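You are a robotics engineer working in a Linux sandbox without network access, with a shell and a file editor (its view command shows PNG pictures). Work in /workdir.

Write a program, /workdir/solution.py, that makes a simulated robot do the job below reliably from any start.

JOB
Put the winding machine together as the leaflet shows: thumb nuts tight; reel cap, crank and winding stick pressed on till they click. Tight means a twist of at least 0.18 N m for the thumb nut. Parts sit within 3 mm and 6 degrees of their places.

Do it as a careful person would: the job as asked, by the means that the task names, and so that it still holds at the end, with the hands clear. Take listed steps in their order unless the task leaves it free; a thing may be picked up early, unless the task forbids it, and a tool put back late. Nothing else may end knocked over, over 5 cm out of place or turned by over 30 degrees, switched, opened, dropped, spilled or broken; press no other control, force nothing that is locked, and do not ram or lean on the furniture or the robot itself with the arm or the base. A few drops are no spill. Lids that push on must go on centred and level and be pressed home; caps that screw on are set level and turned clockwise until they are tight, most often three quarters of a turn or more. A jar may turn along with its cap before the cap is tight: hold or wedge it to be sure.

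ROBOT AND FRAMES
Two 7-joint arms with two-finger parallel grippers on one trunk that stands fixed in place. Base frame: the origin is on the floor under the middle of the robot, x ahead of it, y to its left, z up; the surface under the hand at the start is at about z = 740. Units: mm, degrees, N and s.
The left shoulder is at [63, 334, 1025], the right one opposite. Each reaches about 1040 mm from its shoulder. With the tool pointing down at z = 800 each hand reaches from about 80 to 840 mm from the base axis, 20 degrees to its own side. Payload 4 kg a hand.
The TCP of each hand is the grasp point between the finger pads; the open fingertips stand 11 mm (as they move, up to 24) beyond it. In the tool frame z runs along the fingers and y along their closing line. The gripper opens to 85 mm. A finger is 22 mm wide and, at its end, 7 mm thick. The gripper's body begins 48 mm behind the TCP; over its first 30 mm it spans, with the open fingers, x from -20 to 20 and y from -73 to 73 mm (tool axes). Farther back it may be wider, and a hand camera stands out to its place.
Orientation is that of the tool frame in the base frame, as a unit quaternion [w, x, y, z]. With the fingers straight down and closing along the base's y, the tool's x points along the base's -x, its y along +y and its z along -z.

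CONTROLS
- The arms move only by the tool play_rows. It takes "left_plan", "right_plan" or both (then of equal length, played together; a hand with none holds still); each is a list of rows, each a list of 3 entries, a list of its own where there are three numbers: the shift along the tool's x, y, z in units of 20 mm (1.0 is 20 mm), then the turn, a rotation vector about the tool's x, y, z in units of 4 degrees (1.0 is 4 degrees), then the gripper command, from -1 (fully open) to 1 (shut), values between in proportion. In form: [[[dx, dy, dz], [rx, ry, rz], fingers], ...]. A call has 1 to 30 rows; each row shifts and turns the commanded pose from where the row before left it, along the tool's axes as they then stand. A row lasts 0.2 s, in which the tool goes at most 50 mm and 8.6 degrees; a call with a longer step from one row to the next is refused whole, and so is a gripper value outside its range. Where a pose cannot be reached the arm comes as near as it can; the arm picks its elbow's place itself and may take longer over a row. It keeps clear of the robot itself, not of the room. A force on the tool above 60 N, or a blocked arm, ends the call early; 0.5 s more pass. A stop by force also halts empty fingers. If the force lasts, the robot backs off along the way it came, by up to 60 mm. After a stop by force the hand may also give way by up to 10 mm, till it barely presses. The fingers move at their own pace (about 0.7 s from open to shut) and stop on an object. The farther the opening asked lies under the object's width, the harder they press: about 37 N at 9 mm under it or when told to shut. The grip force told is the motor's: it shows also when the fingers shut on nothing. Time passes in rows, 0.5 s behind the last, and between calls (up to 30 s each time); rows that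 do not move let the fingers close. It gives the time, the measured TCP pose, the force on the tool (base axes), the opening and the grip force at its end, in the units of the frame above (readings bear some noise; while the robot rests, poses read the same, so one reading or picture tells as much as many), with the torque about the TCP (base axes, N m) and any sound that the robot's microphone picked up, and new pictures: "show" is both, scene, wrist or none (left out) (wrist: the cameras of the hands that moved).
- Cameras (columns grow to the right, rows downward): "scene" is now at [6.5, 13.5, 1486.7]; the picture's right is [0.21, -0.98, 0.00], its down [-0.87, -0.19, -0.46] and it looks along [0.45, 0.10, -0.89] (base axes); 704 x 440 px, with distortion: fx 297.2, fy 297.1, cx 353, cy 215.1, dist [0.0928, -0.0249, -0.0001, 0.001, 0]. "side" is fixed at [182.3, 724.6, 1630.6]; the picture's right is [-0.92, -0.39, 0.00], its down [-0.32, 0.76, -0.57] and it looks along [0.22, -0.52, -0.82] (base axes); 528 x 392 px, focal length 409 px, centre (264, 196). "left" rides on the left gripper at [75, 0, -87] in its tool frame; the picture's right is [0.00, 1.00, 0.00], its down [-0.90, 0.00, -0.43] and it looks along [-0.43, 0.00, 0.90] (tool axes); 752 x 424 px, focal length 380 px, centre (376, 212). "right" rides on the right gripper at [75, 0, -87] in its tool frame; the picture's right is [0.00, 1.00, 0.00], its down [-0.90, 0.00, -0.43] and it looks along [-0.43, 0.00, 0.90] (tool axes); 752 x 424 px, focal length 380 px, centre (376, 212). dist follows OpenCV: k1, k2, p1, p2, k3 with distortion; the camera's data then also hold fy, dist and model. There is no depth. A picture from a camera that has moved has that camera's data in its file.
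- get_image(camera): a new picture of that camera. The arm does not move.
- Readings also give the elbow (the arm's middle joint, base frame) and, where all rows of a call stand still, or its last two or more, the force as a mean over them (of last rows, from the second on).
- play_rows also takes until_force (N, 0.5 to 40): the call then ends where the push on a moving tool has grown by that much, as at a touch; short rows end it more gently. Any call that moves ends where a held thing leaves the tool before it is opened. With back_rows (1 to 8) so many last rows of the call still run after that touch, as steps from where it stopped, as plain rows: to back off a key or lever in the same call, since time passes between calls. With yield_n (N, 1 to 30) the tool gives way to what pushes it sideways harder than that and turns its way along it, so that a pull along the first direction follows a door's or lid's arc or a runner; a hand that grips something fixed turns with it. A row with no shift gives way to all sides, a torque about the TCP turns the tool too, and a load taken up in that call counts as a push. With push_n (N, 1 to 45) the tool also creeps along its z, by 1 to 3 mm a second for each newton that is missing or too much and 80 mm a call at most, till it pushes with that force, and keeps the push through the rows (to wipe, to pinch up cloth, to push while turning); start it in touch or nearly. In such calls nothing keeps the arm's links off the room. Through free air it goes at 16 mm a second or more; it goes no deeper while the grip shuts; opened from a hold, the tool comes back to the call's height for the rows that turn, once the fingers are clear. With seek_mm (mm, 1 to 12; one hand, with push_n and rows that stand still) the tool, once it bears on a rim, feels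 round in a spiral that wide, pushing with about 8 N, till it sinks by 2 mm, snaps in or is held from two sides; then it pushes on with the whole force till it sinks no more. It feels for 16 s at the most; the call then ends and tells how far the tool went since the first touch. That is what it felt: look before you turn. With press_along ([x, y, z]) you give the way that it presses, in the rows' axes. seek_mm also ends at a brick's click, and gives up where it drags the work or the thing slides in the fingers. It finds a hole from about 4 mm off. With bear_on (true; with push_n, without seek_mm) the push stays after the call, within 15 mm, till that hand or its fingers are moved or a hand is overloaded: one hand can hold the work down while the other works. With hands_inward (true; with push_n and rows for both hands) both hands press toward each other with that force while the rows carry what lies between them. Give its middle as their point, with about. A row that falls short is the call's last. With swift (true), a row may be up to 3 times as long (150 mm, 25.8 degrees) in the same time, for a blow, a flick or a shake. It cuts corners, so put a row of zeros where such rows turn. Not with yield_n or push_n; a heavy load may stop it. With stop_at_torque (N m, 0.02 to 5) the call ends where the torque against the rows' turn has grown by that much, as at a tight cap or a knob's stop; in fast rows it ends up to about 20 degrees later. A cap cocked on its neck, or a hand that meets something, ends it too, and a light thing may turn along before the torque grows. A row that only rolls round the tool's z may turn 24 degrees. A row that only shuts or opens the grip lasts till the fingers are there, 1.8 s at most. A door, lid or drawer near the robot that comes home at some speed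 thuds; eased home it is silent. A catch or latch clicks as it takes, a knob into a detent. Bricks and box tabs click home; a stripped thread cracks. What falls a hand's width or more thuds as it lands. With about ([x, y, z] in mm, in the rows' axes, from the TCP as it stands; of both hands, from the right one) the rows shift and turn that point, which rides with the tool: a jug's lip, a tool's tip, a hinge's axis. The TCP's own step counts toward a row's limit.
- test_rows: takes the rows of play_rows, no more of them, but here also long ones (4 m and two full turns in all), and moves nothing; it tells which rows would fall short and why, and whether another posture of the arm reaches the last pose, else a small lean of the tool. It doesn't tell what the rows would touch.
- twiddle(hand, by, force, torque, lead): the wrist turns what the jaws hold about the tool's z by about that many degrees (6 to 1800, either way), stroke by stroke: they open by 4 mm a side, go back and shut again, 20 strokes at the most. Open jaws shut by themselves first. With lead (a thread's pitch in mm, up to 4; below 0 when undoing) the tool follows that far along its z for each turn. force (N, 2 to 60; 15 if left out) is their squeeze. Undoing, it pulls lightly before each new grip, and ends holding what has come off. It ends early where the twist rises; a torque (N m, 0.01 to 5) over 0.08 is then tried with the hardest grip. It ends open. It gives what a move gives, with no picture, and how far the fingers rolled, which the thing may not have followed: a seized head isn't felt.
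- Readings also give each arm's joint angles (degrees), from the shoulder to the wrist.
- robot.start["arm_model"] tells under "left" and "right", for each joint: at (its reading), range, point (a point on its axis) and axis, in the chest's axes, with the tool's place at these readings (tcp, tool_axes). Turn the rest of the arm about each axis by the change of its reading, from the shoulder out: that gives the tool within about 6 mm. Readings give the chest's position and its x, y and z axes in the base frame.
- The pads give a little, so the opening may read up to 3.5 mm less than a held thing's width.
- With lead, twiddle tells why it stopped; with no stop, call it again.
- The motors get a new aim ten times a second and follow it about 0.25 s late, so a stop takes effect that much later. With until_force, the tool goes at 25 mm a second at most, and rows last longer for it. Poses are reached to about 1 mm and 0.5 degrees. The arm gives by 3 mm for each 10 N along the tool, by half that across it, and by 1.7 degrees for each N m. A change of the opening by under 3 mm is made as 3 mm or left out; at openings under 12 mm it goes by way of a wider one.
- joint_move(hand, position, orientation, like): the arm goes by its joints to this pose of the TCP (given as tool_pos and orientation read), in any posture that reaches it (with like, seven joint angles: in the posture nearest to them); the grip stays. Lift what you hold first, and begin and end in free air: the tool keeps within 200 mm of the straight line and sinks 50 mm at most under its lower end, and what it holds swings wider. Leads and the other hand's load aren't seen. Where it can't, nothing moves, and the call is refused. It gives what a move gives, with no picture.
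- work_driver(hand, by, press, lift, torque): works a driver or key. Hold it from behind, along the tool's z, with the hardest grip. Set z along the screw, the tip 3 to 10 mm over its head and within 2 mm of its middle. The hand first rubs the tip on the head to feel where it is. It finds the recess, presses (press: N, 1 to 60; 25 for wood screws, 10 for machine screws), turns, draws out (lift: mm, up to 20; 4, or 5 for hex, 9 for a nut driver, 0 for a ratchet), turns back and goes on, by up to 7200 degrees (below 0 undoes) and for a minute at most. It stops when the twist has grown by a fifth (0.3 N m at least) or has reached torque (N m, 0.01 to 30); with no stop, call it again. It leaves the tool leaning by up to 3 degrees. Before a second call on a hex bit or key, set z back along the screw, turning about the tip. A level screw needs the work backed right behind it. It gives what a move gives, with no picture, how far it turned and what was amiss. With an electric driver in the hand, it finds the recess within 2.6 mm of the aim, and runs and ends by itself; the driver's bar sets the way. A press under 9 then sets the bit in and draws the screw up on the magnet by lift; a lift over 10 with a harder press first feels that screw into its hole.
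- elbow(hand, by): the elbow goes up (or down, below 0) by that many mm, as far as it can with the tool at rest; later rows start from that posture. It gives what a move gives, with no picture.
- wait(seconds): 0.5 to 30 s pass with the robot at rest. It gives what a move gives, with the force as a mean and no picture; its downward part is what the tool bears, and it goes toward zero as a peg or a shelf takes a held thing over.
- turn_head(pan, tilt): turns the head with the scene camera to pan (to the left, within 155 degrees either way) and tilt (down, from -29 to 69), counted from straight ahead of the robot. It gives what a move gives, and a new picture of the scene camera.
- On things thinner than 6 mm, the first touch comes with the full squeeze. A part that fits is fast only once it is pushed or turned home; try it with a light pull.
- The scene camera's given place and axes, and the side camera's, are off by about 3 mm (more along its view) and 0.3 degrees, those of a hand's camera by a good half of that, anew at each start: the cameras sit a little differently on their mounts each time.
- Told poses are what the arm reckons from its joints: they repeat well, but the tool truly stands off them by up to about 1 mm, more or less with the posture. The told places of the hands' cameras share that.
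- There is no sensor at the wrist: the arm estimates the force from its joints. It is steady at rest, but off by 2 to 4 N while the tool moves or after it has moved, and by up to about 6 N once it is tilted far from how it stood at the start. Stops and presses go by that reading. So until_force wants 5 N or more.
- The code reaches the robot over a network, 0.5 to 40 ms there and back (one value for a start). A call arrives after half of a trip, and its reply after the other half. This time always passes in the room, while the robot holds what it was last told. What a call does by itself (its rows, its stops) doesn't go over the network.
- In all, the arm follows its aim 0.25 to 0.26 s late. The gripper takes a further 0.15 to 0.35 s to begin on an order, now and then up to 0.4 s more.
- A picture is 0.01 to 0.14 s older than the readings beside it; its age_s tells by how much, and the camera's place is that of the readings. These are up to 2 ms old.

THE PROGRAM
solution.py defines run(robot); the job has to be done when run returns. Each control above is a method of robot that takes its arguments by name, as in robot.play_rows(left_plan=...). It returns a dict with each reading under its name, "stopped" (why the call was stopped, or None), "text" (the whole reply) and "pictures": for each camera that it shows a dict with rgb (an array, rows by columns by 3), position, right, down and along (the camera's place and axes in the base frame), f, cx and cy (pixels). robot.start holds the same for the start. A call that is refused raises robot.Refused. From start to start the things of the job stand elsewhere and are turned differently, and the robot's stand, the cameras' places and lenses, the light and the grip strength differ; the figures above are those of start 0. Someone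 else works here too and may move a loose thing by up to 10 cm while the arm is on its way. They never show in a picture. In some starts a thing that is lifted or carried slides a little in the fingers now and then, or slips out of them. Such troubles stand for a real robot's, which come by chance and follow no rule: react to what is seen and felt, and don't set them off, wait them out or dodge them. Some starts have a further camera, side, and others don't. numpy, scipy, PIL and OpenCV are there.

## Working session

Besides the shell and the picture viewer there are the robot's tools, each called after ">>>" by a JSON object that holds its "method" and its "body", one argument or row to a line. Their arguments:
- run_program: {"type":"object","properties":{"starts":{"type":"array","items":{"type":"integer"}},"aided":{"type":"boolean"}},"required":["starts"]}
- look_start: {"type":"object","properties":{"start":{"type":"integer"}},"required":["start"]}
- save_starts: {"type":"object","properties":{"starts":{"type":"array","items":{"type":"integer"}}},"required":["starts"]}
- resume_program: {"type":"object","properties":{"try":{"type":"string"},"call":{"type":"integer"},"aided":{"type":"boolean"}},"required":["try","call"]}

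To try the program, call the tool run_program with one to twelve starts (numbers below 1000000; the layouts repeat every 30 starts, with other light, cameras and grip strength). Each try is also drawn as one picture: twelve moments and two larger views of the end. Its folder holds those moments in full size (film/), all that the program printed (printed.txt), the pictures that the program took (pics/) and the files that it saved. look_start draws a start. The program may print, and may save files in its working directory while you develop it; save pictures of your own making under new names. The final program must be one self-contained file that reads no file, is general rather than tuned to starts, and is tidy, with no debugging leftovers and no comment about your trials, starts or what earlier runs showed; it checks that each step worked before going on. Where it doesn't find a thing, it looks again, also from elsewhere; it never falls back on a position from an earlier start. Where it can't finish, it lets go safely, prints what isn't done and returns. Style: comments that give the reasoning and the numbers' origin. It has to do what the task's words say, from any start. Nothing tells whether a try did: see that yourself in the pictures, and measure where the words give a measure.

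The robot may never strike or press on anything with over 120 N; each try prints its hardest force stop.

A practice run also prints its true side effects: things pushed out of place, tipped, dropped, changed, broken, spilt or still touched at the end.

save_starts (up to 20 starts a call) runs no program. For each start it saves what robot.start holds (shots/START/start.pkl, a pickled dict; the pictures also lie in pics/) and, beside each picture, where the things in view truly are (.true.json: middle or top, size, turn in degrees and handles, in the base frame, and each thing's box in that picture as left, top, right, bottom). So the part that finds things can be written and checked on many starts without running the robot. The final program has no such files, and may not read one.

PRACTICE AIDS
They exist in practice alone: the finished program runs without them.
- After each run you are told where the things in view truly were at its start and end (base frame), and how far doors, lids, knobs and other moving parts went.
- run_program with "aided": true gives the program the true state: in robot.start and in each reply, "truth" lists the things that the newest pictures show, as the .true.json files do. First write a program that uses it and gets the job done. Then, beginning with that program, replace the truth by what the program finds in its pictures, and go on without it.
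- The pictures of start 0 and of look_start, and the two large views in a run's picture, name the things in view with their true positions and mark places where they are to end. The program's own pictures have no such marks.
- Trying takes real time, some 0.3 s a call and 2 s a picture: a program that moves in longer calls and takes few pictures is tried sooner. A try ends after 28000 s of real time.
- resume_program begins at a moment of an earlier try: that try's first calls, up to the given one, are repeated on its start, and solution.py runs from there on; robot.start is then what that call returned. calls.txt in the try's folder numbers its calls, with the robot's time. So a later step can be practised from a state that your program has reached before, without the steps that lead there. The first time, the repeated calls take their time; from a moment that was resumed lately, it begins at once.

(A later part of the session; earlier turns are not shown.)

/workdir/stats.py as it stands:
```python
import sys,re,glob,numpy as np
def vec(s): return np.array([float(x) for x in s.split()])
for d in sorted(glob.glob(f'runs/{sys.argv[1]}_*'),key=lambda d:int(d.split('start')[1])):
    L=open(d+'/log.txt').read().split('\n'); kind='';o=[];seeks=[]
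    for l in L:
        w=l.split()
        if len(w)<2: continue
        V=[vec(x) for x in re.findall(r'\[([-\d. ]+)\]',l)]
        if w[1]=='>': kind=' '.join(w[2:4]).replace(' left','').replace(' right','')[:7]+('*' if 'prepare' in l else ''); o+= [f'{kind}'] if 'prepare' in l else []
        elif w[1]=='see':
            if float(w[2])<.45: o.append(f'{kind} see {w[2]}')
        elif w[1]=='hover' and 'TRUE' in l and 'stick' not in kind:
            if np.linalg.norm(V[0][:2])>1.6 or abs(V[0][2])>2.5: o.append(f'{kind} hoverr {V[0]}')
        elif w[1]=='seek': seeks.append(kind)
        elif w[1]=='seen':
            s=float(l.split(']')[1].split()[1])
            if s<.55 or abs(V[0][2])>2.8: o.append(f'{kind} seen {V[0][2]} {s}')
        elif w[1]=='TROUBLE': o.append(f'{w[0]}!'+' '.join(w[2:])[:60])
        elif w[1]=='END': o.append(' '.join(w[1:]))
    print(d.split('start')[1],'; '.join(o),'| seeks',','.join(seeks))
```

>>> {"method": "run_program", "body": {
  "starts": [143,144,145,146,147,148,149,169,167,192,150,153],
  "aided": true
}}

```text
start 143: the program ran to its end; ended at 1564 s after 605 calls; force stops 0; side effects: none; picture: runs/016_start143/film.png
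truly, at the start (base frame, mm): drive wheel middle [586.0, -366.0, 768.0], turned -86.0 degrees; idler wheel middle [481.0, -402.0, 752.0], turned -107.0 degrees; spindle wheel middle [576.0, -216.0, 768.0], turned -86.0 degrees; spacer sleeve middle [682.0, 290.0, 755.0], turned -90.0 degrees; spacer sleeve middle [682.0, 230.0, 755.0], turned -90.0 degrees; bridge bar middle [671.0, -286.0, 761.0], turned -86.0 degrees; tension disc middle [675.0, 483.0, 744.0], turned 27.0 degrees; tension disc middle [617.0, 230.0, 749.0], turned -90.0 degrees; tension spring middle [557.0, 230.0, 753.0], turned -90.0 degrees; strip reel middle [662.0, 380.0, 758.0], turned -90.0 degrees; guide roller middle [491.0, 333.0, 757.0], turned 17.0 degrees; thumb nut middle [604.0, 485.0, 747.0], turned -87.0 degrees; thumb nut middle [505.0, 480.0, 747.0], turned -51.0 degrees; thumb nut middle [497.0, 230.0, 752.0], turned -90.0 degrees; reel cap middle [582.0, 380.0, 753.0], turned -90.0 degrees; hand crank middle [492.0, -313.0, 763.0], turned -86.0 degrees
truly, at the end (base frame, mm): drive wheel middle [657.0, -65.0, 777.0], turned -86.0 degrees; idler wheel middle [657.0, -17.0, 760.0], turned -107.0 degrees; spindle wheel middle [657.0, 14.0, 776.0], turned -85.0 degrees; spacer sleeve middle [657.0, 60.0, 760.0], turned -89.0 degrees; spacer sleeve middle [657.0, -111.0, 760.0], turned -91.0 degrees; bridge bar middle [657.0, -25.0, 774.0], turned -90.0 degrees; tension disc middle [589.0, 45.0, 762.0], turned -91.0 degrees; tension spring middle [589.0, 45.0, 774.0], turned -91.0 degrees; strip reel middle [603.0, 115.0, 763.0], turned -90.0 degrees; guide roller middle [585.0, -19.0, 762.0], turned 17.0 degrees; thumb nut middle [657.0, -112.0, 785.0], turned -96.0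 degrees; thumb nut middle [589.0, 45.0, 788.0], turned -61.0 degrees; thumb nut middle [657.0, 60.0, 785.0], turned -102.0 degrees; reel cap middle [602.0, 115.0, 786.0], turned -77.0 degrees; hand crank middle [657.0, -82.0, 808.0], turned -90.0 degrees; winding stick middle [657.0, 14.0, 823.0], turned -84.0 degrees
Trying again: the left arm was stopped on its way (stopped in row 5 (left hand): the held thing left the tool; the commanded pose is now the measured one).
Trying again: the thumb nut slipped out of the fingers.
END 17 1564.2 wall 3652

start 144: the program ran to its end; ended at 1435 s after 520 calls; force stops 0; side effects: none; picture: runs/016_start144/film.png
truly, at the start (base frame, mm): drive wheel middle [528.0, -382.0, 768.0], turned -96.0 degrees; idler wheel middle [413.0, -378.0, 752.0], turned -136.0 degrees; spindle wheel middle [544.0, -233.0, 768.0], turned -96.0 degrees; spacer sleeve middle [632.0, 290.0, 755.0], turned -90.0 degrees; spacer sleeve middle [632.0, 230.0, 755.0], turned -90.0 degrees; bridge bar middle [626.0, -317.0, 761.0], turned -96.0 degrees; tension disc middle [567.0, 290.0, 749.0], turned -90.0 degrees; tension disc middle [567.0, 230.0, 749.0], turned -90.0 degrees; tension spring middle [507.0, 230.0, 753.0], turned -90.0 degrees; strip reel middle [612.0, 380.0, 758.0], turned -90.0 degrees; guide roller middle [623.0, 482.0, 752.0], turned -120.0 degrees; thumb nut middle [418.0, 352.0, 752.0], turned -102.0 degrees; thumb nut middle [447.0, 290.0, 752.0], turned -90.0 degrees; thumb nut middle [447.0, 230.0, 752.0], turned -90.0 degrees; reel cap middle [451.0, 424.0, 753.0], turned -88.0 degrees; hand crank middle [445.0, -315.0, 763.0], turned -96.0 degrees
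truly, at the end (base frame, mm): drive wheel middle [607.0, -65.0, 777.0], turned -96.0 degrees; idler wheel middle [607.0, -17.0, 760.0], turned -55.0 degrees; spacer sleeve middle [606.0, 60.0, 760.0], turned -90.0 degrees; spacer sleeve middle [606.0, -112.0, 760.0], turned -93.0 degrees; bridge bar middle [606.0, -26.0, 774.0], turned -90.0 degrees; tension disc middle [539.0, 45.0, 754.0], turned -90.0 degrees; tension disc middle [539.0, 45.0, 762.0], turned -91.0 degrees; tension spring middle [538.0, 45.0, 774.0], turned -66.0 degrees; strip reel middle [552.0, 115.0, 763.0], turned -90.0 degrees; guide roller middle [534.0, -20.0, 762.0], turned -121.0 degrees; thumb nut middle [607.0, 60.0, 785.0], turned 157.0 degrees; thumb nut middle [539.0, 45.0, 788.0], turned -105.0 degrees; thumb nut middle [607.0, -112.0, 785.0], turned -104.0 degrees; reel cap middle [552.0, 115.0, 786.0], turned -88.0 degrees; hand crank middle [607.0, -82.0, 808.0], turned -90.0 degrees; winding stick middle [606.0, 13.0, 823.0], turned -96.0 degrees
END 17 1434.5 wall 3409

start 145: the program ran to its end; ended at 1708 s after 630 calls; force stops 0; side effects: none; picture: runs/016_start145/film.png
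truly, at the start (base frame, mm): drive wheel middle [478.0, -312.0, 768.0], turned -99.0 degrees; idler wheel middle [490.0, -233.0, 752.0], turned -99.0 degrees; spindle wheel middle [501.0, -164.0, 768.0], turned -99.0 degrees; spacer sleeve middle [393.0, 485.0, 755.0], turned -117.0 degrees; spacer sleeve middle [582.0, 330.0, 755.0], turned -90.0 degrees; bridge bar middle [578.0, -252.0, 761.0], turned -99.0 degrees; tension disc middle [517.0, 390.0, 749.0], turned -90.0 degrees; tension disc middle [517.0, 330.0, 749.0], turned -90.0 degrees; tension spring middle [457.0, 330.0, 753.0], turned -90.0 degrees; strip reel middle [598.0, 577.0, 753.0], turned 32.0 degrees; guide roller middle [399.0, 440.0, 757.0], turned 159.0 degrees; thumb nut middle [369.0, 569.0, 747.0], turned -36.0 degrees; thumb nut middle [482.0, 576.0, 747.0], turned 110.0 degrees; thumb nut middle [397.0, 330.0, 752.0], turned -90.0 degrees; reel cap middle [482.0, 480.0, 753.0], turned -90.0 degrees; hand crank middle [398.0, -241.0, 763.0], turned -99.0 degrees
truly, at the end (base frame, mm): drive wheel middle [557.0, 34.0, 777.0], turned -99.0 degrees; idler wheel middle [557.0, 82.0, 760.0], turned -100.0 degrees; spindle wheel middle [557.0, 112.0, 777.0], turned -103.0 degrees; spacer sleeve middle [556.0, -12.0, 760.0], turned -117.0 degrees; spacer sleeve middle [556.0, 161.0, 760.0], turned -90.0 degrees; bridge bar middle [557.0, 74.0, 774.0], turned -90.0 degrees; tension disc middle [489.0, 146.0, 762.0], turned -91.0 degrees; tension disc middle [489.0, 145.0, 754.0], turned -90.0 degrees; tension spring middle [489.0, 145.0, 774.0], turned -76.0 degrees; strip reel middle [501.0, 216.0, 763.0], turned 32.0 degrees; guide roller middle [485.0, 81.0, 762.0], turned 159.0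 degrees; thumb nut middle [557.0, -12.0, 785.0], turned -43.0 degrees; thumb nut middle [557.0, 160.0, 785.0], turned 100.0 degrees; thumb nut middle [489.0, 145.0, 788.0], turned -103.0 degrees; reel cap middle [502.0, 215.0, 786.0], turned -90.0 degrees; hand crank middle [557.0, 16.0, 808.0], turned -91.0 degrees
Trying again: the stick is not home.
Trying again: the stick is not where it was seen.
Stopped: no stick was found. Not done: stick on the spindle pin; setting the crank straight.
END 16 1708.0 wall 3945

start 146: the program ran to its end; ended at 1710 s after 635 calls; force stops 0; side effects: none; picture: runs/016_start146/film.png
truly, at the start (base frame, mm): drive wheel middle [517.0, -396.0, 768.0], turned -88.0 degrees; idler wheel middle [514.0, -316.0, 752.0], turned -88.0 degrees; spindle wheel middle [512.0, -246.0, 768.0], turned -88.0 degrees; spacer sleeve middle [649.0, 466.0, 750.0], turned 33.0 degrees; spacer sleeve middle [632.0, 230.0, 755.0], turned -90.0 degrees; bridge bar middle [604.0, -318.0, 761.0], turned -88.0 degrees; tension disc middle [567.0, 290.0, 749.0], turned -90.0 degrees; tension disc middle [567.0, 230.0, 749.0], turned -90.0 degrees; tension spring middle [507.0, 230.0, 753.0], turned -90.0 degrees; strip reel middle [612.0, 380.0, 758.0], turned -90.0 degrees; guide roller middle [507.0, 290.0, 757.0], turned -90.0 degrees; thumb nut middle [547.0, 476.0, 747.0], turned 148.0 degrees; thumb nut middle [437.0, 319.0, 752.0], turned -38.0 degrees; thumb nut middle [447.0, 230.0, 752.0], turned -90.0 degrees; reel cap middle [434.0, 378.0, 753.0], turned -180.0 degrees; hand crank middle [425.0, -414.0, 754.0], turned 1.0 degrees
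truly, at the end (base frame, mm): drive wheel middle [607.0, -65.0, 777.0], turned -91.0 degrees; idler wheel middle [606.0, -18.0, 760.0], turned -89.0 degrees; spindle wheel middle [607.0, 13.0, 776.0], turned -86.0 degrees; spacer sleeve middle [607.0, -112.0, 760.0], turned 33.0 degrees; spacer sleeve middle [607.0, 60.0, 760.0], turned -89.0 degrees; bridge bar middle [607.0, -26.0, 774.0], turned -90.0 degrees; tension disc middle [538.0, 45.0, 762.0], turned -90.0 degrees; tension disc middle [539.0, 45.0, 754.0], turned -90.0 degrees; tension spring middle [539.0, 44.0, 774.0], turned -76.0 degrees; strip reel middle [552.0, 115.0, 763.0], turned -90.0 degrees; guide roller middle [535.0, -20.0, 762.0], turned -90.0 degrees; thumb nut middle [539.0, 45.0, 788.0], turned 136.0 degrees; thumb nut middle [607.0, 60.0, 785.0], turned -48.0 degrees; thumb nut middle [607.0, -112.0, 785.0], turned -102.0 degrees; reel cap middle [552.0, 115.0, 786.0], turned -179.0 degrees; hand crank middle [608.0, -82.0, 808.0], turned -89.0 degrees
Trying again: the crank lies a little otherwise than it was seen.
END 17 1709.8 wall 4162

start 147: the program ran to its end; ended at 1522 s after 569 calls; force stops 0; side effects: none; picture: runs/016_start147/film.png
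truly, at the start (base frame, mm): drive wheel middle [531.0, -297.0, 768.0], turned -100.0 degrees; idler wheel middle [411.0, -298.0, 752.0], turned -57.0 degrees; spindle wheel middle [558.0, -150.0, 768.0], turned -100.0 degrees; spacer sleeve middle [632.0, 390.0, 755.0], turned -90.0 degrees; spacer sleeve middle [632.0, 330.0, 755.0], turned -90.0 degrees; bridge bar middle [633.0, -240.0, 761.0], turned -100.0 degrees; tension disc middle [567.0, 390.0, 749.0], turned -90.0 degrees; tension disc middle [567.0, 330.0, 749.0], turned -90.0 degrees; tension spring middle [507.0, 330.0, 753.0], turned -90.0 degrees; strip reel middle [612.0, 480.0, 758.0], turned -90.0 degrees; guide roller middle [665.0, 585.0, 752.0], turned -164.0 degrees; thumb nut middle [582.0, 562.0, 747.0], turned -175.0 degrees; thumb nut middle [433.0, 403.0, 752.0], turned -98.0 degrees; thumb nut middle [447.0, 330.0, 752.0], turned -90.0 degrees; reel cap middle [425.0, 580.0, 748.0], turned 86.0 degrees; hand crank middle [453.0, -224.0, 763.0], turned -100.0 degrees
truly, at the end (base frame, mm): drive wheel middle [607.0, 34.0, 777.0], turned -101.0 degrees; idler wheel middle [607.0, 82.0, 760.0], turned -56.0 degrees; spindle wheel middle [607.0, 114.0, 776.0], turned -101.0 degrees; spacer sleeve middle [607.0, -12.0, 760.0], turned -90.0 degrees; spacer sleeve middle [607.0, 160.0, 760.0], turned -90.0 degrees; bridge bar middle [607.0, 73.0, 774.0], turned -90.0 degrees; tension disc middle [539.0, 146.0, 762.0], turned -80.0 degrees; tension disc middle [539.0, 145.0, 754.0], turned -91.0 degrees; tension spring middle [539.0, 145.0, 774.0], turned -122.0 degrees; strip reel middle [552.0, 216.0, 763.0], turned -90.0 degrees; guide roller middle [535.0, 80.0, 762.0], turned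 -165.0 degrees; thumb nut middle [607.0, -12.0, 785.0], turned 176.0 degrees; thumb nut middle [539.0, 145.0, 788.0], turned -113.0 degrees; thumb nut middle [607.0, 160.0, 785.0], turned -102.0 degrees; reel cap middle [552.0, 215.0, 786.0], turned 86.0 degrees; hand crank middle [607.0, 15.0, 808.0], turned -90.0 degrees
Stopped: the crank does not stay straight. Not done: setting the crank straight.
END 17 1522.1 wall 3657

start 148: the program ran to its end; ended at 1595 s after 600 calls; force stops 0; side effects: none; picture: runs/016_start148/film.png
truly, at the start (base frame, mm): drive wheel middle [473.0, -396.0, 768.0], turned -87.0 degrees; idler wheel middle [468.0, -316.0, 752.0], turned -87.0 degrees; spindle wheel middle [465.0, -246.0, 768.0], turned -87.0 degrees; spacer sleeve middle [589.0, 284.0, 755.0], turned -91.0 degrees; spacer sleeve middle [588.0, 224.0, 755.0], turned -91.0 degrees; bridge bar middle [558.0, -316.0, 761.0], turned -87.0 degrees; tension disc middle [521.0, 480.0, 744.0], turned -99.0 degrees; tension disc middle [523.0, 226.0, 749.0], turned -91.0 degrees; tension spring middle [463.0, 227.0, 753.0], turned -91.0 degrees; strip reel middle [570.0, 375.0, 758.0], turned -91.0 degrees; guide roller middle [442.0, 472.0, 752.0], turned 30.0 degrees; thumb nut middle [378.0, 345.0, 752.0], turned 51.0 degrees; thumb nut middle [404.0, 288.0, 752.0], turned -91.0 degrees; thumb nut middle [403.0, 228.0, 752.0], turned -91.0 degrees; reel cap middle [587.0, 446.0, 748.0], turned 113.0 degrees; hand crank middle [390.0, -369.0, 754.0], turned -111.0 degrees
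truly, at the end (base frame, mm): drive wheel middle [557.0, -65.0, 777.0], turned -87.0 degrees; idler wheel middle [558.0, -18.0, 760.0], turned -86.0 degrees; spindle wheel middle [557.0, 14.0, 776.0], turned -86.0 degrees; spacer sleeve middle [557.0, -112.0, 760.0], turned -85.0 degrees; spacer sleeve middle [557.0, 60.0, 760.0], turned -91.0 degrees; bridge bar middle [557.0, -26.0, 774.0], turned -90.0 degrees; tension disc middle [490.0, 45.0, 762.0], turned -99.0 degrees; tension disc middle [490.0, 45.0, 754.0], turned -91.0 degrees; tension spring middle [490.0, 45.0, 774.0], turned -68.0 degrees; strip reel middle [503.0, 116.0, 763.0], turned -91.0 degrees; guide roller middle [486.0, -20.0, 762.0], turned 30.0 degrees; thumb nut middle [557.0, 60.0, 785.0], turned -44.0 degrees; thumb nut middle [489.0, 45.0, 788.0], turned -99.0 degrees; thumb nut middle [557.0, -112.0, 785.0], turned -102.0 degrees; reel cap middle [502.0, 115.0, 786.0], turned 113.0 degrees; hand crank middle [557.0, -82.0, 808.0], turned -90.0 degrees
Trying again: the sleeve is not where it was seen.
END 17 1594.6 wall 3838

start 149: the program ran to its end; ended at 1555 s after 588 calls; force stops 0; side effects: none; picture: runs/016_start149/film.png
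truly, at the start (base frame, mm): drive wheel middle [471.0, -443.0, 768.0], turned -93.0 degrees; idler wheel middle [476.0, -363.0, 752.0], turned -93.0 degrees; spindle wheel middle [480.0, -293.0, 768.0], turned -93.0 degrees; spacer sleeve middle [582.0, 240.0, 755.0], turned -90.0 degrees; spacer sleeve middle [582.0, 180.0, 755.0], turned -90.0 degrees; bridge bar middle [566.0, -373.0, 761.0], turned -93.0 degrees; tension disc middle [574.0, 431.0, 744.0], turned -44.0 degrees; tension disc middle [517.0, 180.0, 749.0], turned -90.0 degrees; tension spring middle [457.0, 180.0, 753.0], turned -90.0 degrees; strip reel middle [473.0, 434.0, 753.0], turned -61.0 degrees; guide roller middle [457.0, 240.0, 757.0], turned -90.0 degrees; thumb nut middle [397.0, 300.0, 752.0], turned -90.0 degrees; thumb nut middle [383.0, 249.0, 752.0], turned 80.0 degrees; thumb nut middle [397.0, 180.0, 752.0], turned -90.0 degrees; reel cap middle [406.0, 400.0, 748.0], turned -134.0 degrees; hand crank middle [381.0, -444.0, 754.0], turned 101.0 degrees
truly, at the end (base frame, mm): drive wheel middle [557.0, -115.0, 777.0], turned -96.0 degrees; idler wheel middle [557.0, -67.0, 760.0], turned -93.0 degrees; spindle wheel middle [557.0, -37.0, 776.0], turned -93.0 degrees; spacer sleeve middle [557.0, 10.0, 760.0], turned -90.0 degrees; spacer sleeve middle [557.0, -162.0, 760.0], turned -90.0 degrees; bridge bar middle [557.0, -77.0, 774.0], turned -90.0 degrees; tension disc middle [489.0, -5.0, 754.0], turned -44.0 degrees; tension disc middle [489.0, -5.0, 762.0], turned -90.0 degrees; strip reel middle [502.0, 65.0, 763.0], turned -61.0 degrees; guide roller middle [485.0, -70.0, 762.0], turned -90.0 degrees; thumb nut middle [557.0, -162.0, 785.0], turned -101.0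 degrees; thumb nut middle [557.0, 10.0, 785.0], turned 70.0 degrees; thumb nut middle [489.0, -5.0, 788.0], turned -60.0 degrees; reel cap middle [502.0, 65.0, 786.0], turned -134.0 degrees; hand crank middle [556.0, -132.0, 808.0], turned -92.0 degrees; winding stick middle [557.0, -36.0, 823.0], turned -94.0 degrees
Trying again: the thumb nut is not where it was seen.
END 17 1554.7 wall 3828

start 169: the program ran to its end; ended at 1545 s after 570 calls; force stops 0; side effects: none; picture: runs/016_start169/film.png
truly, at the start (base frame, mm): drive wheel middle [442.0, -365.0, 768.0], turned -90.0 degrees; idler wheel middle [390.0, -442.0, 747.0], turned -115.0 degrees; spindle wheel middle [442.0, -215.0, 768.0], turned -90.0 degrees; spacer sleeve middle [534.0, 280.0, 755.0], turned -91.0 degrees; spacer sleeve middle [532.0, 220.0, 755.0], turned -91.0 degrees; bridge bar middle [532.0, -290.0, 761.0], turned -90.0 degrees; tension disc middle [434.0, 470.0, 744.0], turned 91.0 degrees; tension disc middle [467.0, 221.0, 749.0], turned -91.0 degrees; tension spring middle [407.0, 223.0, 753.0], turned -91.0 degrees; strip reel middle [516.0, 370.0, 758.0], turned -91.0 degrees; guide roller middle [409.0, 283.0, 757.0], turned -91.0 degrees; thumb nut middle [335.0, 323.0, 752.0], turned -66.0 degrees; thumb nut middle [334.0, 410.0, 752.0], turned 1.0 degrees; thumb nut middle [347.0, 225.0, 752.0], turned -91.0 degrees; reel cap middle [520.0, 468.0, 748.0], turned -101.0 degrees; hand crank middle [329.0, -350.0, 754.0], turned 120.0 degrees
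truly, at the end (base frame, mm): drive wheel middle [507.0, -66.0, 777.0], turned -88.0 degrees; idler wheel middle [507.0, -18.0, 760.0], turned -116.0 degrees; spindle wheel middle [507.0, 13.0, 776.0], turned -90.0 degrees; spacer sleeve middle [507.0, -112.0, 760.0], turned -91.0 degrees; spacer sleeve middle [507.0, 60.0, 760.0], turned -109.0 degrees; bridge bar middle [507.0, -25.0, 774.0], turned -90.0 degrees; tension disc middle [440.0, 45.0, 762.0], turned 92.0 degrees; tension disc middle [439.0, 46.0, 754.0], turned -92.0 degrees; tension spring middle [440.0, 45.0, 774.0], turned -147.0 degrees; strip reel middle [453.0, 115.0, 763.0], turned -92.0 degrees; guide roller middle [435.0, -19.0, 762.0], turned -92.0 degrees; thumb nut middle [507.0, 60.0, 785.0], turned -24.0 degrees; thumb nut middle [439.0, 45.0, 788.0], turned -41.0 degrees; thumb nut middle [507.0, -112.0, 785.0], turned -107.0 degrees; reel cap middle [452.0, 115.0, 786.0], turned -101.0 degrees; hand crank middle [508.0, -83.0, 808.0], turned -88.0 degrees
END 17 1544.9 wall 3760

start 167: the program ran to its end; ended at 1605 s after 586 calls; force stops 0; side effects: none; picture: runs/016_start167/film.png
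truly, at the start (base frame, mm): drive wheel middle [458.0, -349.0, 763.0], turned 89.0 degrees; idler wheel middle [484.0, -174.0, 752.0], turned -89.0 degrees; spindle wheel middle [482.0, -104.0, 768.0], turned -89.0 degrees; spacer sleeve middle [587.0, 379.0, 755.0], turned -89.0 degrees; spacer sleeve middle [587.0, 319.0, 755.0], turned -89.0 degrees; bridge bar middle [574.0, -177.0, 761.0], turned -89.0 degrees; tension disc middle [522.0, 378.0, 749.0], turned -89.0 degrees; tension disc middle [522.0, 318.0, 749.0], turned -89.0 degrees; tension spring middle [462.0, 317.0, 753.0], turned -89.0 degrees; strip reel middle [415.0, 582.0, 753.0], turned -129.0 degrees; guide roller middle [462.0, 377.0, 757.0], turned -89.0 degrees; thumb nut middle [393.0, 509.0, 752.0], turned -51.0 degrees; thumb nut middle [395.0, 394.0, 752.0], turned -170.0 degrees; thumb nut middle [402.0, 317.0, 752.0], turned -89.0 degrees; reel cap middle [406.0, 447.0, 753.0], turned -5.0 degrees; hand crank middle [376.0, -248.0, 755.0], turned 62.0 degrees
truly, at the end (base frame, mm): drive wheel middle [557.0, 35.0, 776.0], turned 89.0 degrees; idler wheel middle [556.0, 82.0, 760.0], turned -82.0 degrees; spindle wheel middle [557.0, 114.0, 776.0], turned -90.0 degrees; spacer sleeve middle [557.0, -12.0, 760.0], turned -89.0 degrees; spacer sleeve middle [556.0, 160.0, 760.0], turned -88.0 degrees; bridge bar middle [556.0, 73.0, 774.0], turned -90.0 degrees; tension disc middle [489.0, 145.0, 754.0], turned -89.0 degrees; tension disc middle [488.0, 145.0, 762.0], turned -89.0 degrees; tension spring middle [489.0, 145.0, 774.0], turned -125.0 degrees; strip reel middle [501.0, 215.0, 763.0], turned -128.0 degrees; guide roller middle [485.0, 80.0, 762.0], turned -89.0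 degrees; thumb nut middle [489.0, 145.0, 788.0], turned -20.0 degrees; thumb nut middle [557.0, 160.0, 785.0], turned -180.0 degrees; thumb nut middle [557.0, -12.0, 785.0], turned -100.0 degrees; reel cap middle [501.0, 215.0, 786.0], turned -6.0 degrees; hand crank middle [357.0, -237.0, 759.0], turned 34.0 degrees
Trying again: the left arm was stopped on its way (stopped in row 15 (left hand): the held thing left the tool; the commanded pose is now the measured one).
Trying again: the thumb nut slipped out of the fingers.
Trying again: the fingers did not close properly on the crank.
Trying again: the crank lies a little otherwise than it was seen.
Trying again: the crank lies a little otherwise than it was seen.
Trying again: the crank lies a little otherwise than it was seen.
Trying again: the crank lies a little otherwise than it was seen.
Trying again: the crank lies a little otherwise than it was seen.
Trying again: the crank lies a little otherwise than it was seen.
Trying again: the crank lies a little otherwise than it was seen.
Trying again: the crank lies a little otherwise than it was seen.
Trying again: the crank lies a little otherwise than it was seen.
Stopped: the crank could not be fitted. Not done: crank on the drive pin; stick on the spindle pin; setting the crank straight.
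END 15 1605.2 wall 3800

start 192: the program ran to its end; ended at 1691 s after 632 calls; force stops 0; side effects: none; picture: runs/016_start192/film.png
truly, at the start (base frame, mm): drive wheel middle [434.0, -435.0, 768.0], turned -93.0 degrees; idler wheel middle [326.0, -343.0, 752.0], turned -141.0 degrees; spindle wheel middle [443.0, -286.0, 768.0], turned -93.0 degrees; spacer sleeve middle [327.0, 260.0, 755.0], turned 83.0 degrees; spacer sleeve middle [532.0, 180.0, 755.0], turned -90.0 degrees; bridge bar middle [528.0, -366.0, 761.0], turned -93.0 degrees; tension disc middle [467.0, 240.0, 749.0], turned -90.0 degrees; tension disc middle [467.0, 180.0, 749.0], turned -90.0 degrees; tension spring middle [407.0, 180.0, 753.0], turned -90.0 degrees; strip reel middle [570.0, 431.0, 753.0], turned 149.0 degrees; guide roller middle [483.0, 420.0, 752.0], turned 113.0 degrees; thumb nut middle [328.0, 336.0, 752.0], turned -144.0 degrees; thumb nut middle [369.0, 418.0, 747.0], turned -83.0 degrees; thumb nut middle [347.0, 180.0, 752.0], turned -90.0 degrees; reel cap middle [432.0, 330.0, 753.0], turned -90.0 degrees; hand crank middle [328.0, -422.0, 754.0], turned 43.0 degrees
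truly, at the end (base frame, mm): drive wheel middle [507.0, -116.0, 777.0], turned -96.0 degrees; idler wheel middle [507.0, -68.0, 760.0], turned -65.0 degrees; spindle wheel middle [507.0, -36.0, 776.0], turned -98.0 degrees; spacer sleeve middle [507.0, -162.0, 760.0], turned 82.0 degrees; spacer sleeve middle [508.0, 10.0, 760.0], turned -90.0 degrees; bridge bar middle [507.0, -75.0, 774.0], turned -90.0 degrees; tension disc middle [440.0, -5.0, 762.0], turned -91.0 degrees; tension disc middle [439.0, -4.0, 754.0], turned -90.0 degrees; strip reel middle [452.0, 66.0, 763.0], turned 148.0 degrees; guide roller middle [436.0, -70.0, 762.0], turned 113.0 degrees; thumb nut middle [507.0, 10.0, 785.0], turned -89.0 degrees; thumb nut middle [439.0, -5.0, 788.0], turned -118.0 degrees; thumb nut middle [507.0, -162.0, 785.0], turned 126.0 degrees; reel cap middle [452.0, 65.0, 786.0], turned -89.0 degrees; hand crank middle [506.0, -133.0, 808.0], turned -91.0 degrees; winding stick middle [507.0, -36.0, 823.0], turned -94.0 degrees
Trying again: the sleeve is not where it was seen.
Trying again: the left arm was stopped on its way (stopped in row 11 (left hand): the held thing left the tool; the commanded pose is now the measured one).
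Trying again: the spring slipped out of the fingers.
Trying again: the crank lies a little otherwise than it was seen.
END 17 1691.0 wall 3905

start 150: the program ran to its end; ended at 1517 s after 576 calls; force stops 0; side effects: none; picture: runs/016_start150/film.png
truly, at the start (base frame, mm): drive wheel middle [431.0, -332.0, 768.0], turned -89.0 degrees; idler wheel middle [429.0, -252.0, 752.0], turned -89.0 degrees; spindle wheel middle [427.0, -182.0, 768.0], turned -89.0 degrees; spacer sleeve middle [391.0, 534.0, 750.0], turned 127.0 degrees; spacer sleeve middle [526.0, 272.0, 755.0], turned -91.0 degrees; bridge bar middle [519.0, -255.0, 761.0], turned -89.0 degrees; tension disc middle [462.0, 333.0, 749.0], turned -91.0 degrees; tension disc middle [461.0, 273.0, 749.0], turned -91.0 degrees; tension spring middle [401.0, 274.0, 753.0], turned -91.0 degrees; strip reel middle [509.0, 423.0, 758.0], turned -91.0 degrees; guide roller middle [463.0, 528.0, 752.0], turned 5.0 degrees; thumb nut middle [321.0, 388.0, 752.0], turned 74.0 degrees; thumb nut middle [342.0, 335.0, 752.0], turned -91.0 degrees; thumb nut middle [341.0, 275.0, 752.0], turned -91.0 degrees; reel cap middle [429.0, 424.0, 753.0], turned -91.0 degrees; hand crank middle [304.0, -346.0, 754.0], turned -69.0 degrees
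truly, at the end (base frame, mm): drive wheel middle [507.0, -15.0, 777.0], turned -89.0 degrees; idler wheel middle [507.0, 32.0, 760.0], turned -88.0 degrees; spindle wheel middle [507.0, 63.0, 776.0], turned -87.0 degrees; spacer sleeve middle [507.0, -62.0, 760.0], turned 127.0 degrees; spacer sleeve middle [507.0, 110.0, 760.0], turned -91.0 degrees; bridge bar middle [506.0, 24.0, 774.0], turned -90.0 degrees; tension disc middle [439.0, 95.0, 762.0], turned -92.0 degrees; tension disc middle [439.0, 96.0, 754.0], turned -91.0 degrees; strip reel middle [452.0, 165.0, 763.0], turned -91.0 degrees; guide roller middle [435.0, 31.0, 762.0], turned 5.0 degrees; thumb nut middle [439.0, 95.0, 788.0], turned -22.0 degrees; thumb nut middle [507.0, 110.0, 785.0], turned -104.0 degrees; thumb nut middle [507.0, -62.0, 785.0], turned -102.0 degrees; reel cap middle [452.0, 165.0, 786.0], turned -91.0 degrees; hand crank middle [507.0, -32.0, 808.0], turned -89.0 degrees; winding stick middle [507.0, 64.0, 823.0], turned -87.0 degrees
Trying again: the drive wheel is not where it was seen.
END 17 1516.7 wall 3555

start 153: the program ran to its end; ended at 1941 s after 666 calls; force stops 0; side effects: none; picture: runs/016_start153/film.png
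truly, at the start (base frame, mm): drive wheel middle [628.0, -471.0, 768.0], turned -87.0 degrees; idler wheel middle [623.0, -391.0, 752.0], turned -87.0 degrees; spindle wheel middle [620.0, -321.0, 768.0], turned -87.0 degrees; spacer sleeve middle [616.0, 385.0, 750.0], turned 97.0 degrees; spacer sleeve middle [759.0, 128.0, 755.0], turned -88.0 degrees; bridge bar middle [714.0, -391.0, 761.0], turned -87.0 degrees; tension disc middle [692.0, 186.0, 749.0], turned -88.0 degrees; tension disc middle [694.0, 126.0, 749.0], turned -88.0 degrees; tension spring middle [634.0, 124.0, 753.0], turned -88.0 degrees; strip reel middle [734.0, 277.0, 758.0], turned -88.0 degrees; guide roller middle [588.0, 366.0, 750.0], turned -178.0 degrees; thumb nut middle [562.0, 242.0, 752.0], turned 151.0 degrees; thumb nut middle [572.0, 182.0, 752.0], turned -88.0 degrees; thumb nut middle [574.0, 122.0, 752.0], turned -88.0 degrees; reel cap middle [654.0, 274.0, 753.0], turned -88.0 degrees; hand crank middle [517.0, -419.0, 754.0], turned 18.0 degrees
truly, at the end (base frame, mm): drive wheel middle [707.0, -165.0, 777.0], turned -86.0 degrees; idler wheel middle [707.0, -118.0, 760.0], turned -86.0 degrees; spindle wheel middle [707.0, -87.0, 776.0], turned -87.0 degrees; spacer sleeve middle [707.0, -212.0, 760.0], turned 127.0 degrees; spacer sleeve middle [707.0, -40.0, 760.0], turned -103.0 degrees; bridge bar middle [706.0, -126.0, 774.0], turned -90.0 degrees; tension disc middle [638.0, -55.0, 762.0], turned -89.0 degrees; tension disc middle [638.0, -55.0, 754.0], turned -89.0 degrees; tension spring middle [639.0, -55.0, 774.0], turned -73.0 degrees; strip reel middle [652.0, 16.0, 763.0], turned -88.0 degrees; guide roller middle [634.0, -119.0, 762.0], turned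 -123.0 degrees; thumb nut middle [638.0, -55.0, 788.0], turned 140.0 degrees; thumb nut middle [817.0, -178.0, 747.0], turned -132.0 degrees; thumb nut middle [706.0, -40.0, 785.0], turned -97.0 degrees; reel cap middle [652.0, 15.0, 786.0], turned -89.0 degrees; hand crank middle [707.0, -182.0, 808.0], turned -89.0 degrees
Trying again: the crank lies a little otherwise than it was seen.
END 17 1941.2 wall 5005
```

```bash
cd /workdir; python3 stats.py 016 | cut -c1-420; echo; sed -n '/> bridge/,/> disc/p' runs/016_start153/log.txt | cut -c1-230
```

```text
143 sleeve*; sleeve* hoverr [ 0.1 -1.5  2.7]; 224!the left arm was stopped on its way (stopped in row 5 (left ; 224!the thumb nut slipped out of the fingers; thumb n*; END 17 1564.2 | seeks sleeve,sleeve,bridge 
144 sleeve see 0.36; sleeve hoverr [ 0.6 -2.4  1.9]; bridge  hoverr [ 0.8 -1.8 -0.4]; thumb n hoverr [ 1.1 -1.5  0.1]; END 17 1434.5 | seeks bridge 
145 sleeve see 0.43; sleeve hoverr [ 0.5 -1.5  2.6]; 504!the stick is not home; stick see 0.1; 509!the stick is not where it was seen; END 16 1708.0 | seeks idler w,drive w,sleeve,bridge 
146 sleeve hoverr [ 0.7 -1.7  2.7]; crank*; crank* see 0.39; 522!the crank lies a little otherwise than it was seen; crank*; crank* see 0.41; stick see 0.41; END 17 1709.8 | seeks spindle,idler w,sleeve
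147 spindle hoverr [-1.4  0.8  0.1]; idler w see 0.44; idler w hoverr [-1.7  2.2  2.5]; sleeve hoverr [-0.2 -1.7  2.7]; sleeve hoverr [-0.5 -2.2  2.9]; bridge  hoverr [-1.6  0.2 -0.2]; thumb n hoverr [ 0.4 -1.7  1. ]; spring seen -0.0 0.53; crank hoverr [-1.7  0.6  0.5]; END 17 1522.1 | seeks sleeve,bridge 
148 spindle hoverr [0.1 1.9 0.9]; idler w hoverr [0.  1.9 1.7]; sleeve hoverr [-0.3 -1.9  2.4]; sleeve see 0.26; 128!the sleeve is not where it was seen; sleeve hoverr [-0.5 -2.4  2.7]; crank*; crank*; END 17 1594.6 | seeks sleeve,sleeve,bridge ,thumb n,cap
149 idler w hoverr [1.1 1.6 1.8]; thumb n see 0.31; 219!the thumb nut is not where it was seen; crank*; crank*; END 17 1554.7 | seeks sleeve,bridge ,cap
150 drive w see 0.05; 86!the drive wheel is not where it was seen; thumb n*; crank*; crank*; END 17 1516.7 | seeks sleeve,bridge ,thumb n
153 spindle hoverr [-0.2 -3.3 -0.8]; sleeve*; sleeve*; sleeve see 0.43; bridge  hoverr [ 0.7 -1.8 -0.2]; thumb n see 0.44; thumb n see 0.42; roller*; roller hoverr [ 0.5 -1.9 -0.3]; crank*; crank* hoverr [ 0.4 -1.7 -0.1]; crank*; 603!the crank lies a little otherwise than it was seen; END 17 1941.2 | seeks idler w,sleeve,sleeve,bridge ,thumb n
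167 idler w see 0.39; idler w hoverr [-1.2  1.6  2.3]; sleeve hoverr [ 0.7 -1.6  1.6]; sleeve hoverr [ 1.2 -2.   1.7]; 183!the left arm was stopped on its way (stopped in row 15 (left; 183!the thumb nut slipped out of the fingers; thumb n hoverr [ 0.8 -1.5  0.8]; thumb n*; thumb n*; thumb n hoverr [ 1.4 -1.1  0.1]; crank*; 528!the fingers did not close properly on the crank; crank*; 543!the crank lies a little otherw
169 spindle hoverr [-0.2  2.   0.3]; sleeve see 0.43; sleeve hoverr [ 0.2 -2.2  3. ]; sleeve seen -3.3 0.75; thumb n hoverr [-0.4  2.3  0.8]; thumb n*; crank*; crank* hoverr [-0.6  0.7 -2.7]; crank*; END 17 1544.9 | seeks sleeve,sleeve,bridge 
192 spindle hoverr [-1.6  0.9  0.4]; drive w hoverr [-2.2  0.8  0.7]; sleeve hoverr [-0.2 -1.6  2.3]; sleeve see 0.18; 132!the sleeve is not where it was seen; sleeve hoverr [-0.9 -2.8  2.6]; bridge  hoverr [-1.8 -0.2 -0.4]; bridge  hoverr [-1.8  0.2 -0.6]; thumb n hoverr [-2.   0.6  0.2]; 342!the left arm was stopped on its way (stopped in row 11 (left; 342!the spring slipped out of the fingers; crank*; 506!the cran

 198 > bridge bar right direct worth 14.6 tilt 0 hand [ 0.   0.  23.2] 0 t 373.2
 203  see 0.63 [0.82, 0.89] [-0.2  0.1  1.5] [0. 0. 0.] TRUE ge bar [ 0.4 -1.8 -1.1] yaw=-87.0
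 208  grip 28.2 [ 0.2 -0.4 -1.1] [-0.1  0.  -0.4]
 212    slides [0.88 0.81 0.75 0.71] [-1.2 -0.1 -0.3]
 212    hover 28.2 TRUE ge bar [ 0.7 -1.8 -0.2] yaw=-90.0
 212  plate [-0.6 -0.2  0.1] 0.86
 216  down [0.2 0.1 8.8] [ 0.2 -1.9 -1.9] stopped in row 15 (right hand): the force on the tool changed by as much as was asked; the commanded pose now 
 217  seek [ 1.3 -0.4  0.6] [ 4.9 -0.3  5.2] the right tool went since the first touch: [-1.5, -1.2, -0.6]
 219     astray [-1.6 -5.1  8.1] [0.8 0.2 0.3]
 221  seen [-0.  -0.5  1.1] 0.0 0.87 0.82 seat TRUE ge bar [-0.4 -2.1 -0.1] yaw=-90.0
 221 > thumb nut right direct worth 13.7 tilt 0 hand [ 0.   0.  28.4] 0 t 423.8
 226  see 0.44 [0.85, 0.52] [-0.1  2.   0. ] [0. 0. 0.] TRUE mb nut [ 0.5 -1.  -0.2] 
 234  grip 25.9 [ 0.7 -0.4 -1.6] [-0.3  0.   0.1]
 238    slides [0.72 0.35 0.35 0.32] [-1.4 -0.  -0.2]
 238    hover 25.9 TRUE mb nut [ 0.6 -1.3  0.1] 
 238  plate [-0.4 -0.1  0.3] 0.81
 242  down [-0.9 -0.1 12.2] [-0.5 -1.4 -0.8] stopped in row 7 (right hand): the force on the tool changed by as much as was asked; the commanded pose now l
 243  seek [ 1.8 -0.1  6.6] [ 0.2 -1.1  0.1] the right tool went since the first touch: [0.5, -2.5, -5.4] | stopped in row 3 (right hand): it sank and bears again, or is held from two sides; the commanded pose is now t
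 244   twiddle 0.2 [ 0.6 -1.9 -0.8] 39.7 -91.6 fingers rolled: 700.0 | strokes: 5 511.1
 247     astray [-0.1 -0.6  0.3] [ 0.4 -0.1  0.5]
 249   twiddle 0.2 [ 0.4 -1.3 -1.1] 38.4 -91.4 fingers rolled: 700.0 | strokes: 5 569.3
 254   twiddle 0.2 [ 0.3 -1.  -0.8] 39.7 -91.2 fingers rolled: 700.0 | strokes: 5 627.9
 259   twiddle 0.2 [ 0.1 -1.1 -0.7] 38.4 -17.9 fingers rolled: 72.0 | strokes: 3 | stopped: the twist at the wrist rose to the torque asked for 650.9
 262   twiddle 0.33 [ 0.7 -0.5  0.1] 38.4 34.4 fingers rolled: 30.0 | strokes: 1 661.5
 266 > thumb nut right direct worth 12.8 tilt 0 hand [ 0.   0.  28.4] 0 t 666.5
 271  see 0.42 [0.83, 0.52] [-0.3  2.3  0. ] [0. 0. 0.] TRUE mb nut [ 0.8 -1.2 -0.2] 
 276     astray [-1.2 -1.3 -0.6] [ 0.4  0.  -0.5]
 276  grip 25.9 [-1.5 -0.7 -0.2] [-0.  0.  0.]
 280    slides [0.72 0.33 0.39 0.41] [-1.8 -0.  -0.1]
 280    hover 25.9 TRUE mb nut [ 0.3 -0.7  0.4] 
 280  plate [-0.9  0.5  0.3] 0.85
 284  down [1.7 0.3 9.7] [-0.6 -2.6 -1.7] stopped in row 7 (right hand): the force on the tool changed by as much as was asked; the commanded pose now l
 285   twiddle 0.2 [4.9 0.5 3.7] 0.0 1.1 fingers rolled: 260.0 | strokes: 2 | stopped: the grip shut on nothing 718.6
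 290   twiddle 0.2 [ 0.8 -1.8  4. ] 14.1 -100.0 fingers rolled: 416.0 | strokes: 5 | stopped: it turns too hard, or the strokes slip, at about 0.11 N m 780.2
 295   twiddle 0.2 [ 0.3 -2.1  1.5] 14.4 -8.4 fingers rolled: 437.0 | strokes: 7 | stopped: it turns too hard, or the strokes slip, at about 0.16 N m 845.2
 300   twiddle 0.2 [ 0.3 -3.   3. ] 14.1 -72.8 fingers rolled: 700.0 | strokes: 7 917.3
 303     astray [0.3 0.2 1. ] [-0.4 -0.4  0.2]
 305   twiddle 0.2 [ 0.2 -2.2  1.6] 14.1 -48.6 fingers rolled: 493.0 | strokes: 9 996.8
 309   twiddle 0.2 [-0.3 -1.3  0.1] 14.4 -67.9 fingers rolled: 315.0 | strokes: 6 | stopped: it turns too hard, or the strokes slip, at about 0.16 N m 1046.9
 314   twiddle 0.2 [-1.2 -2.6  0.2] 14.1 -155.1 fingers rolled: 610.0 | strokes: 8 1118.8
 320   twiddle 0.2 [-0.4 -1.7  1.1] 14.4 -34.3 fingers rolled: 257.0 | strokes: 4 | stopped: the twist at the wrist rose to the torque asked for 1164.4
 325   twiddle 0.33 [ 0. -0.  0.] 14.4 44.3 fingers rolled: 30.0 | strokes: 1 1177.6
 331 > disc left direct worth 13.7 tilt 0 hand [ 0.   0.  25.4] 0 t 1185.4
```

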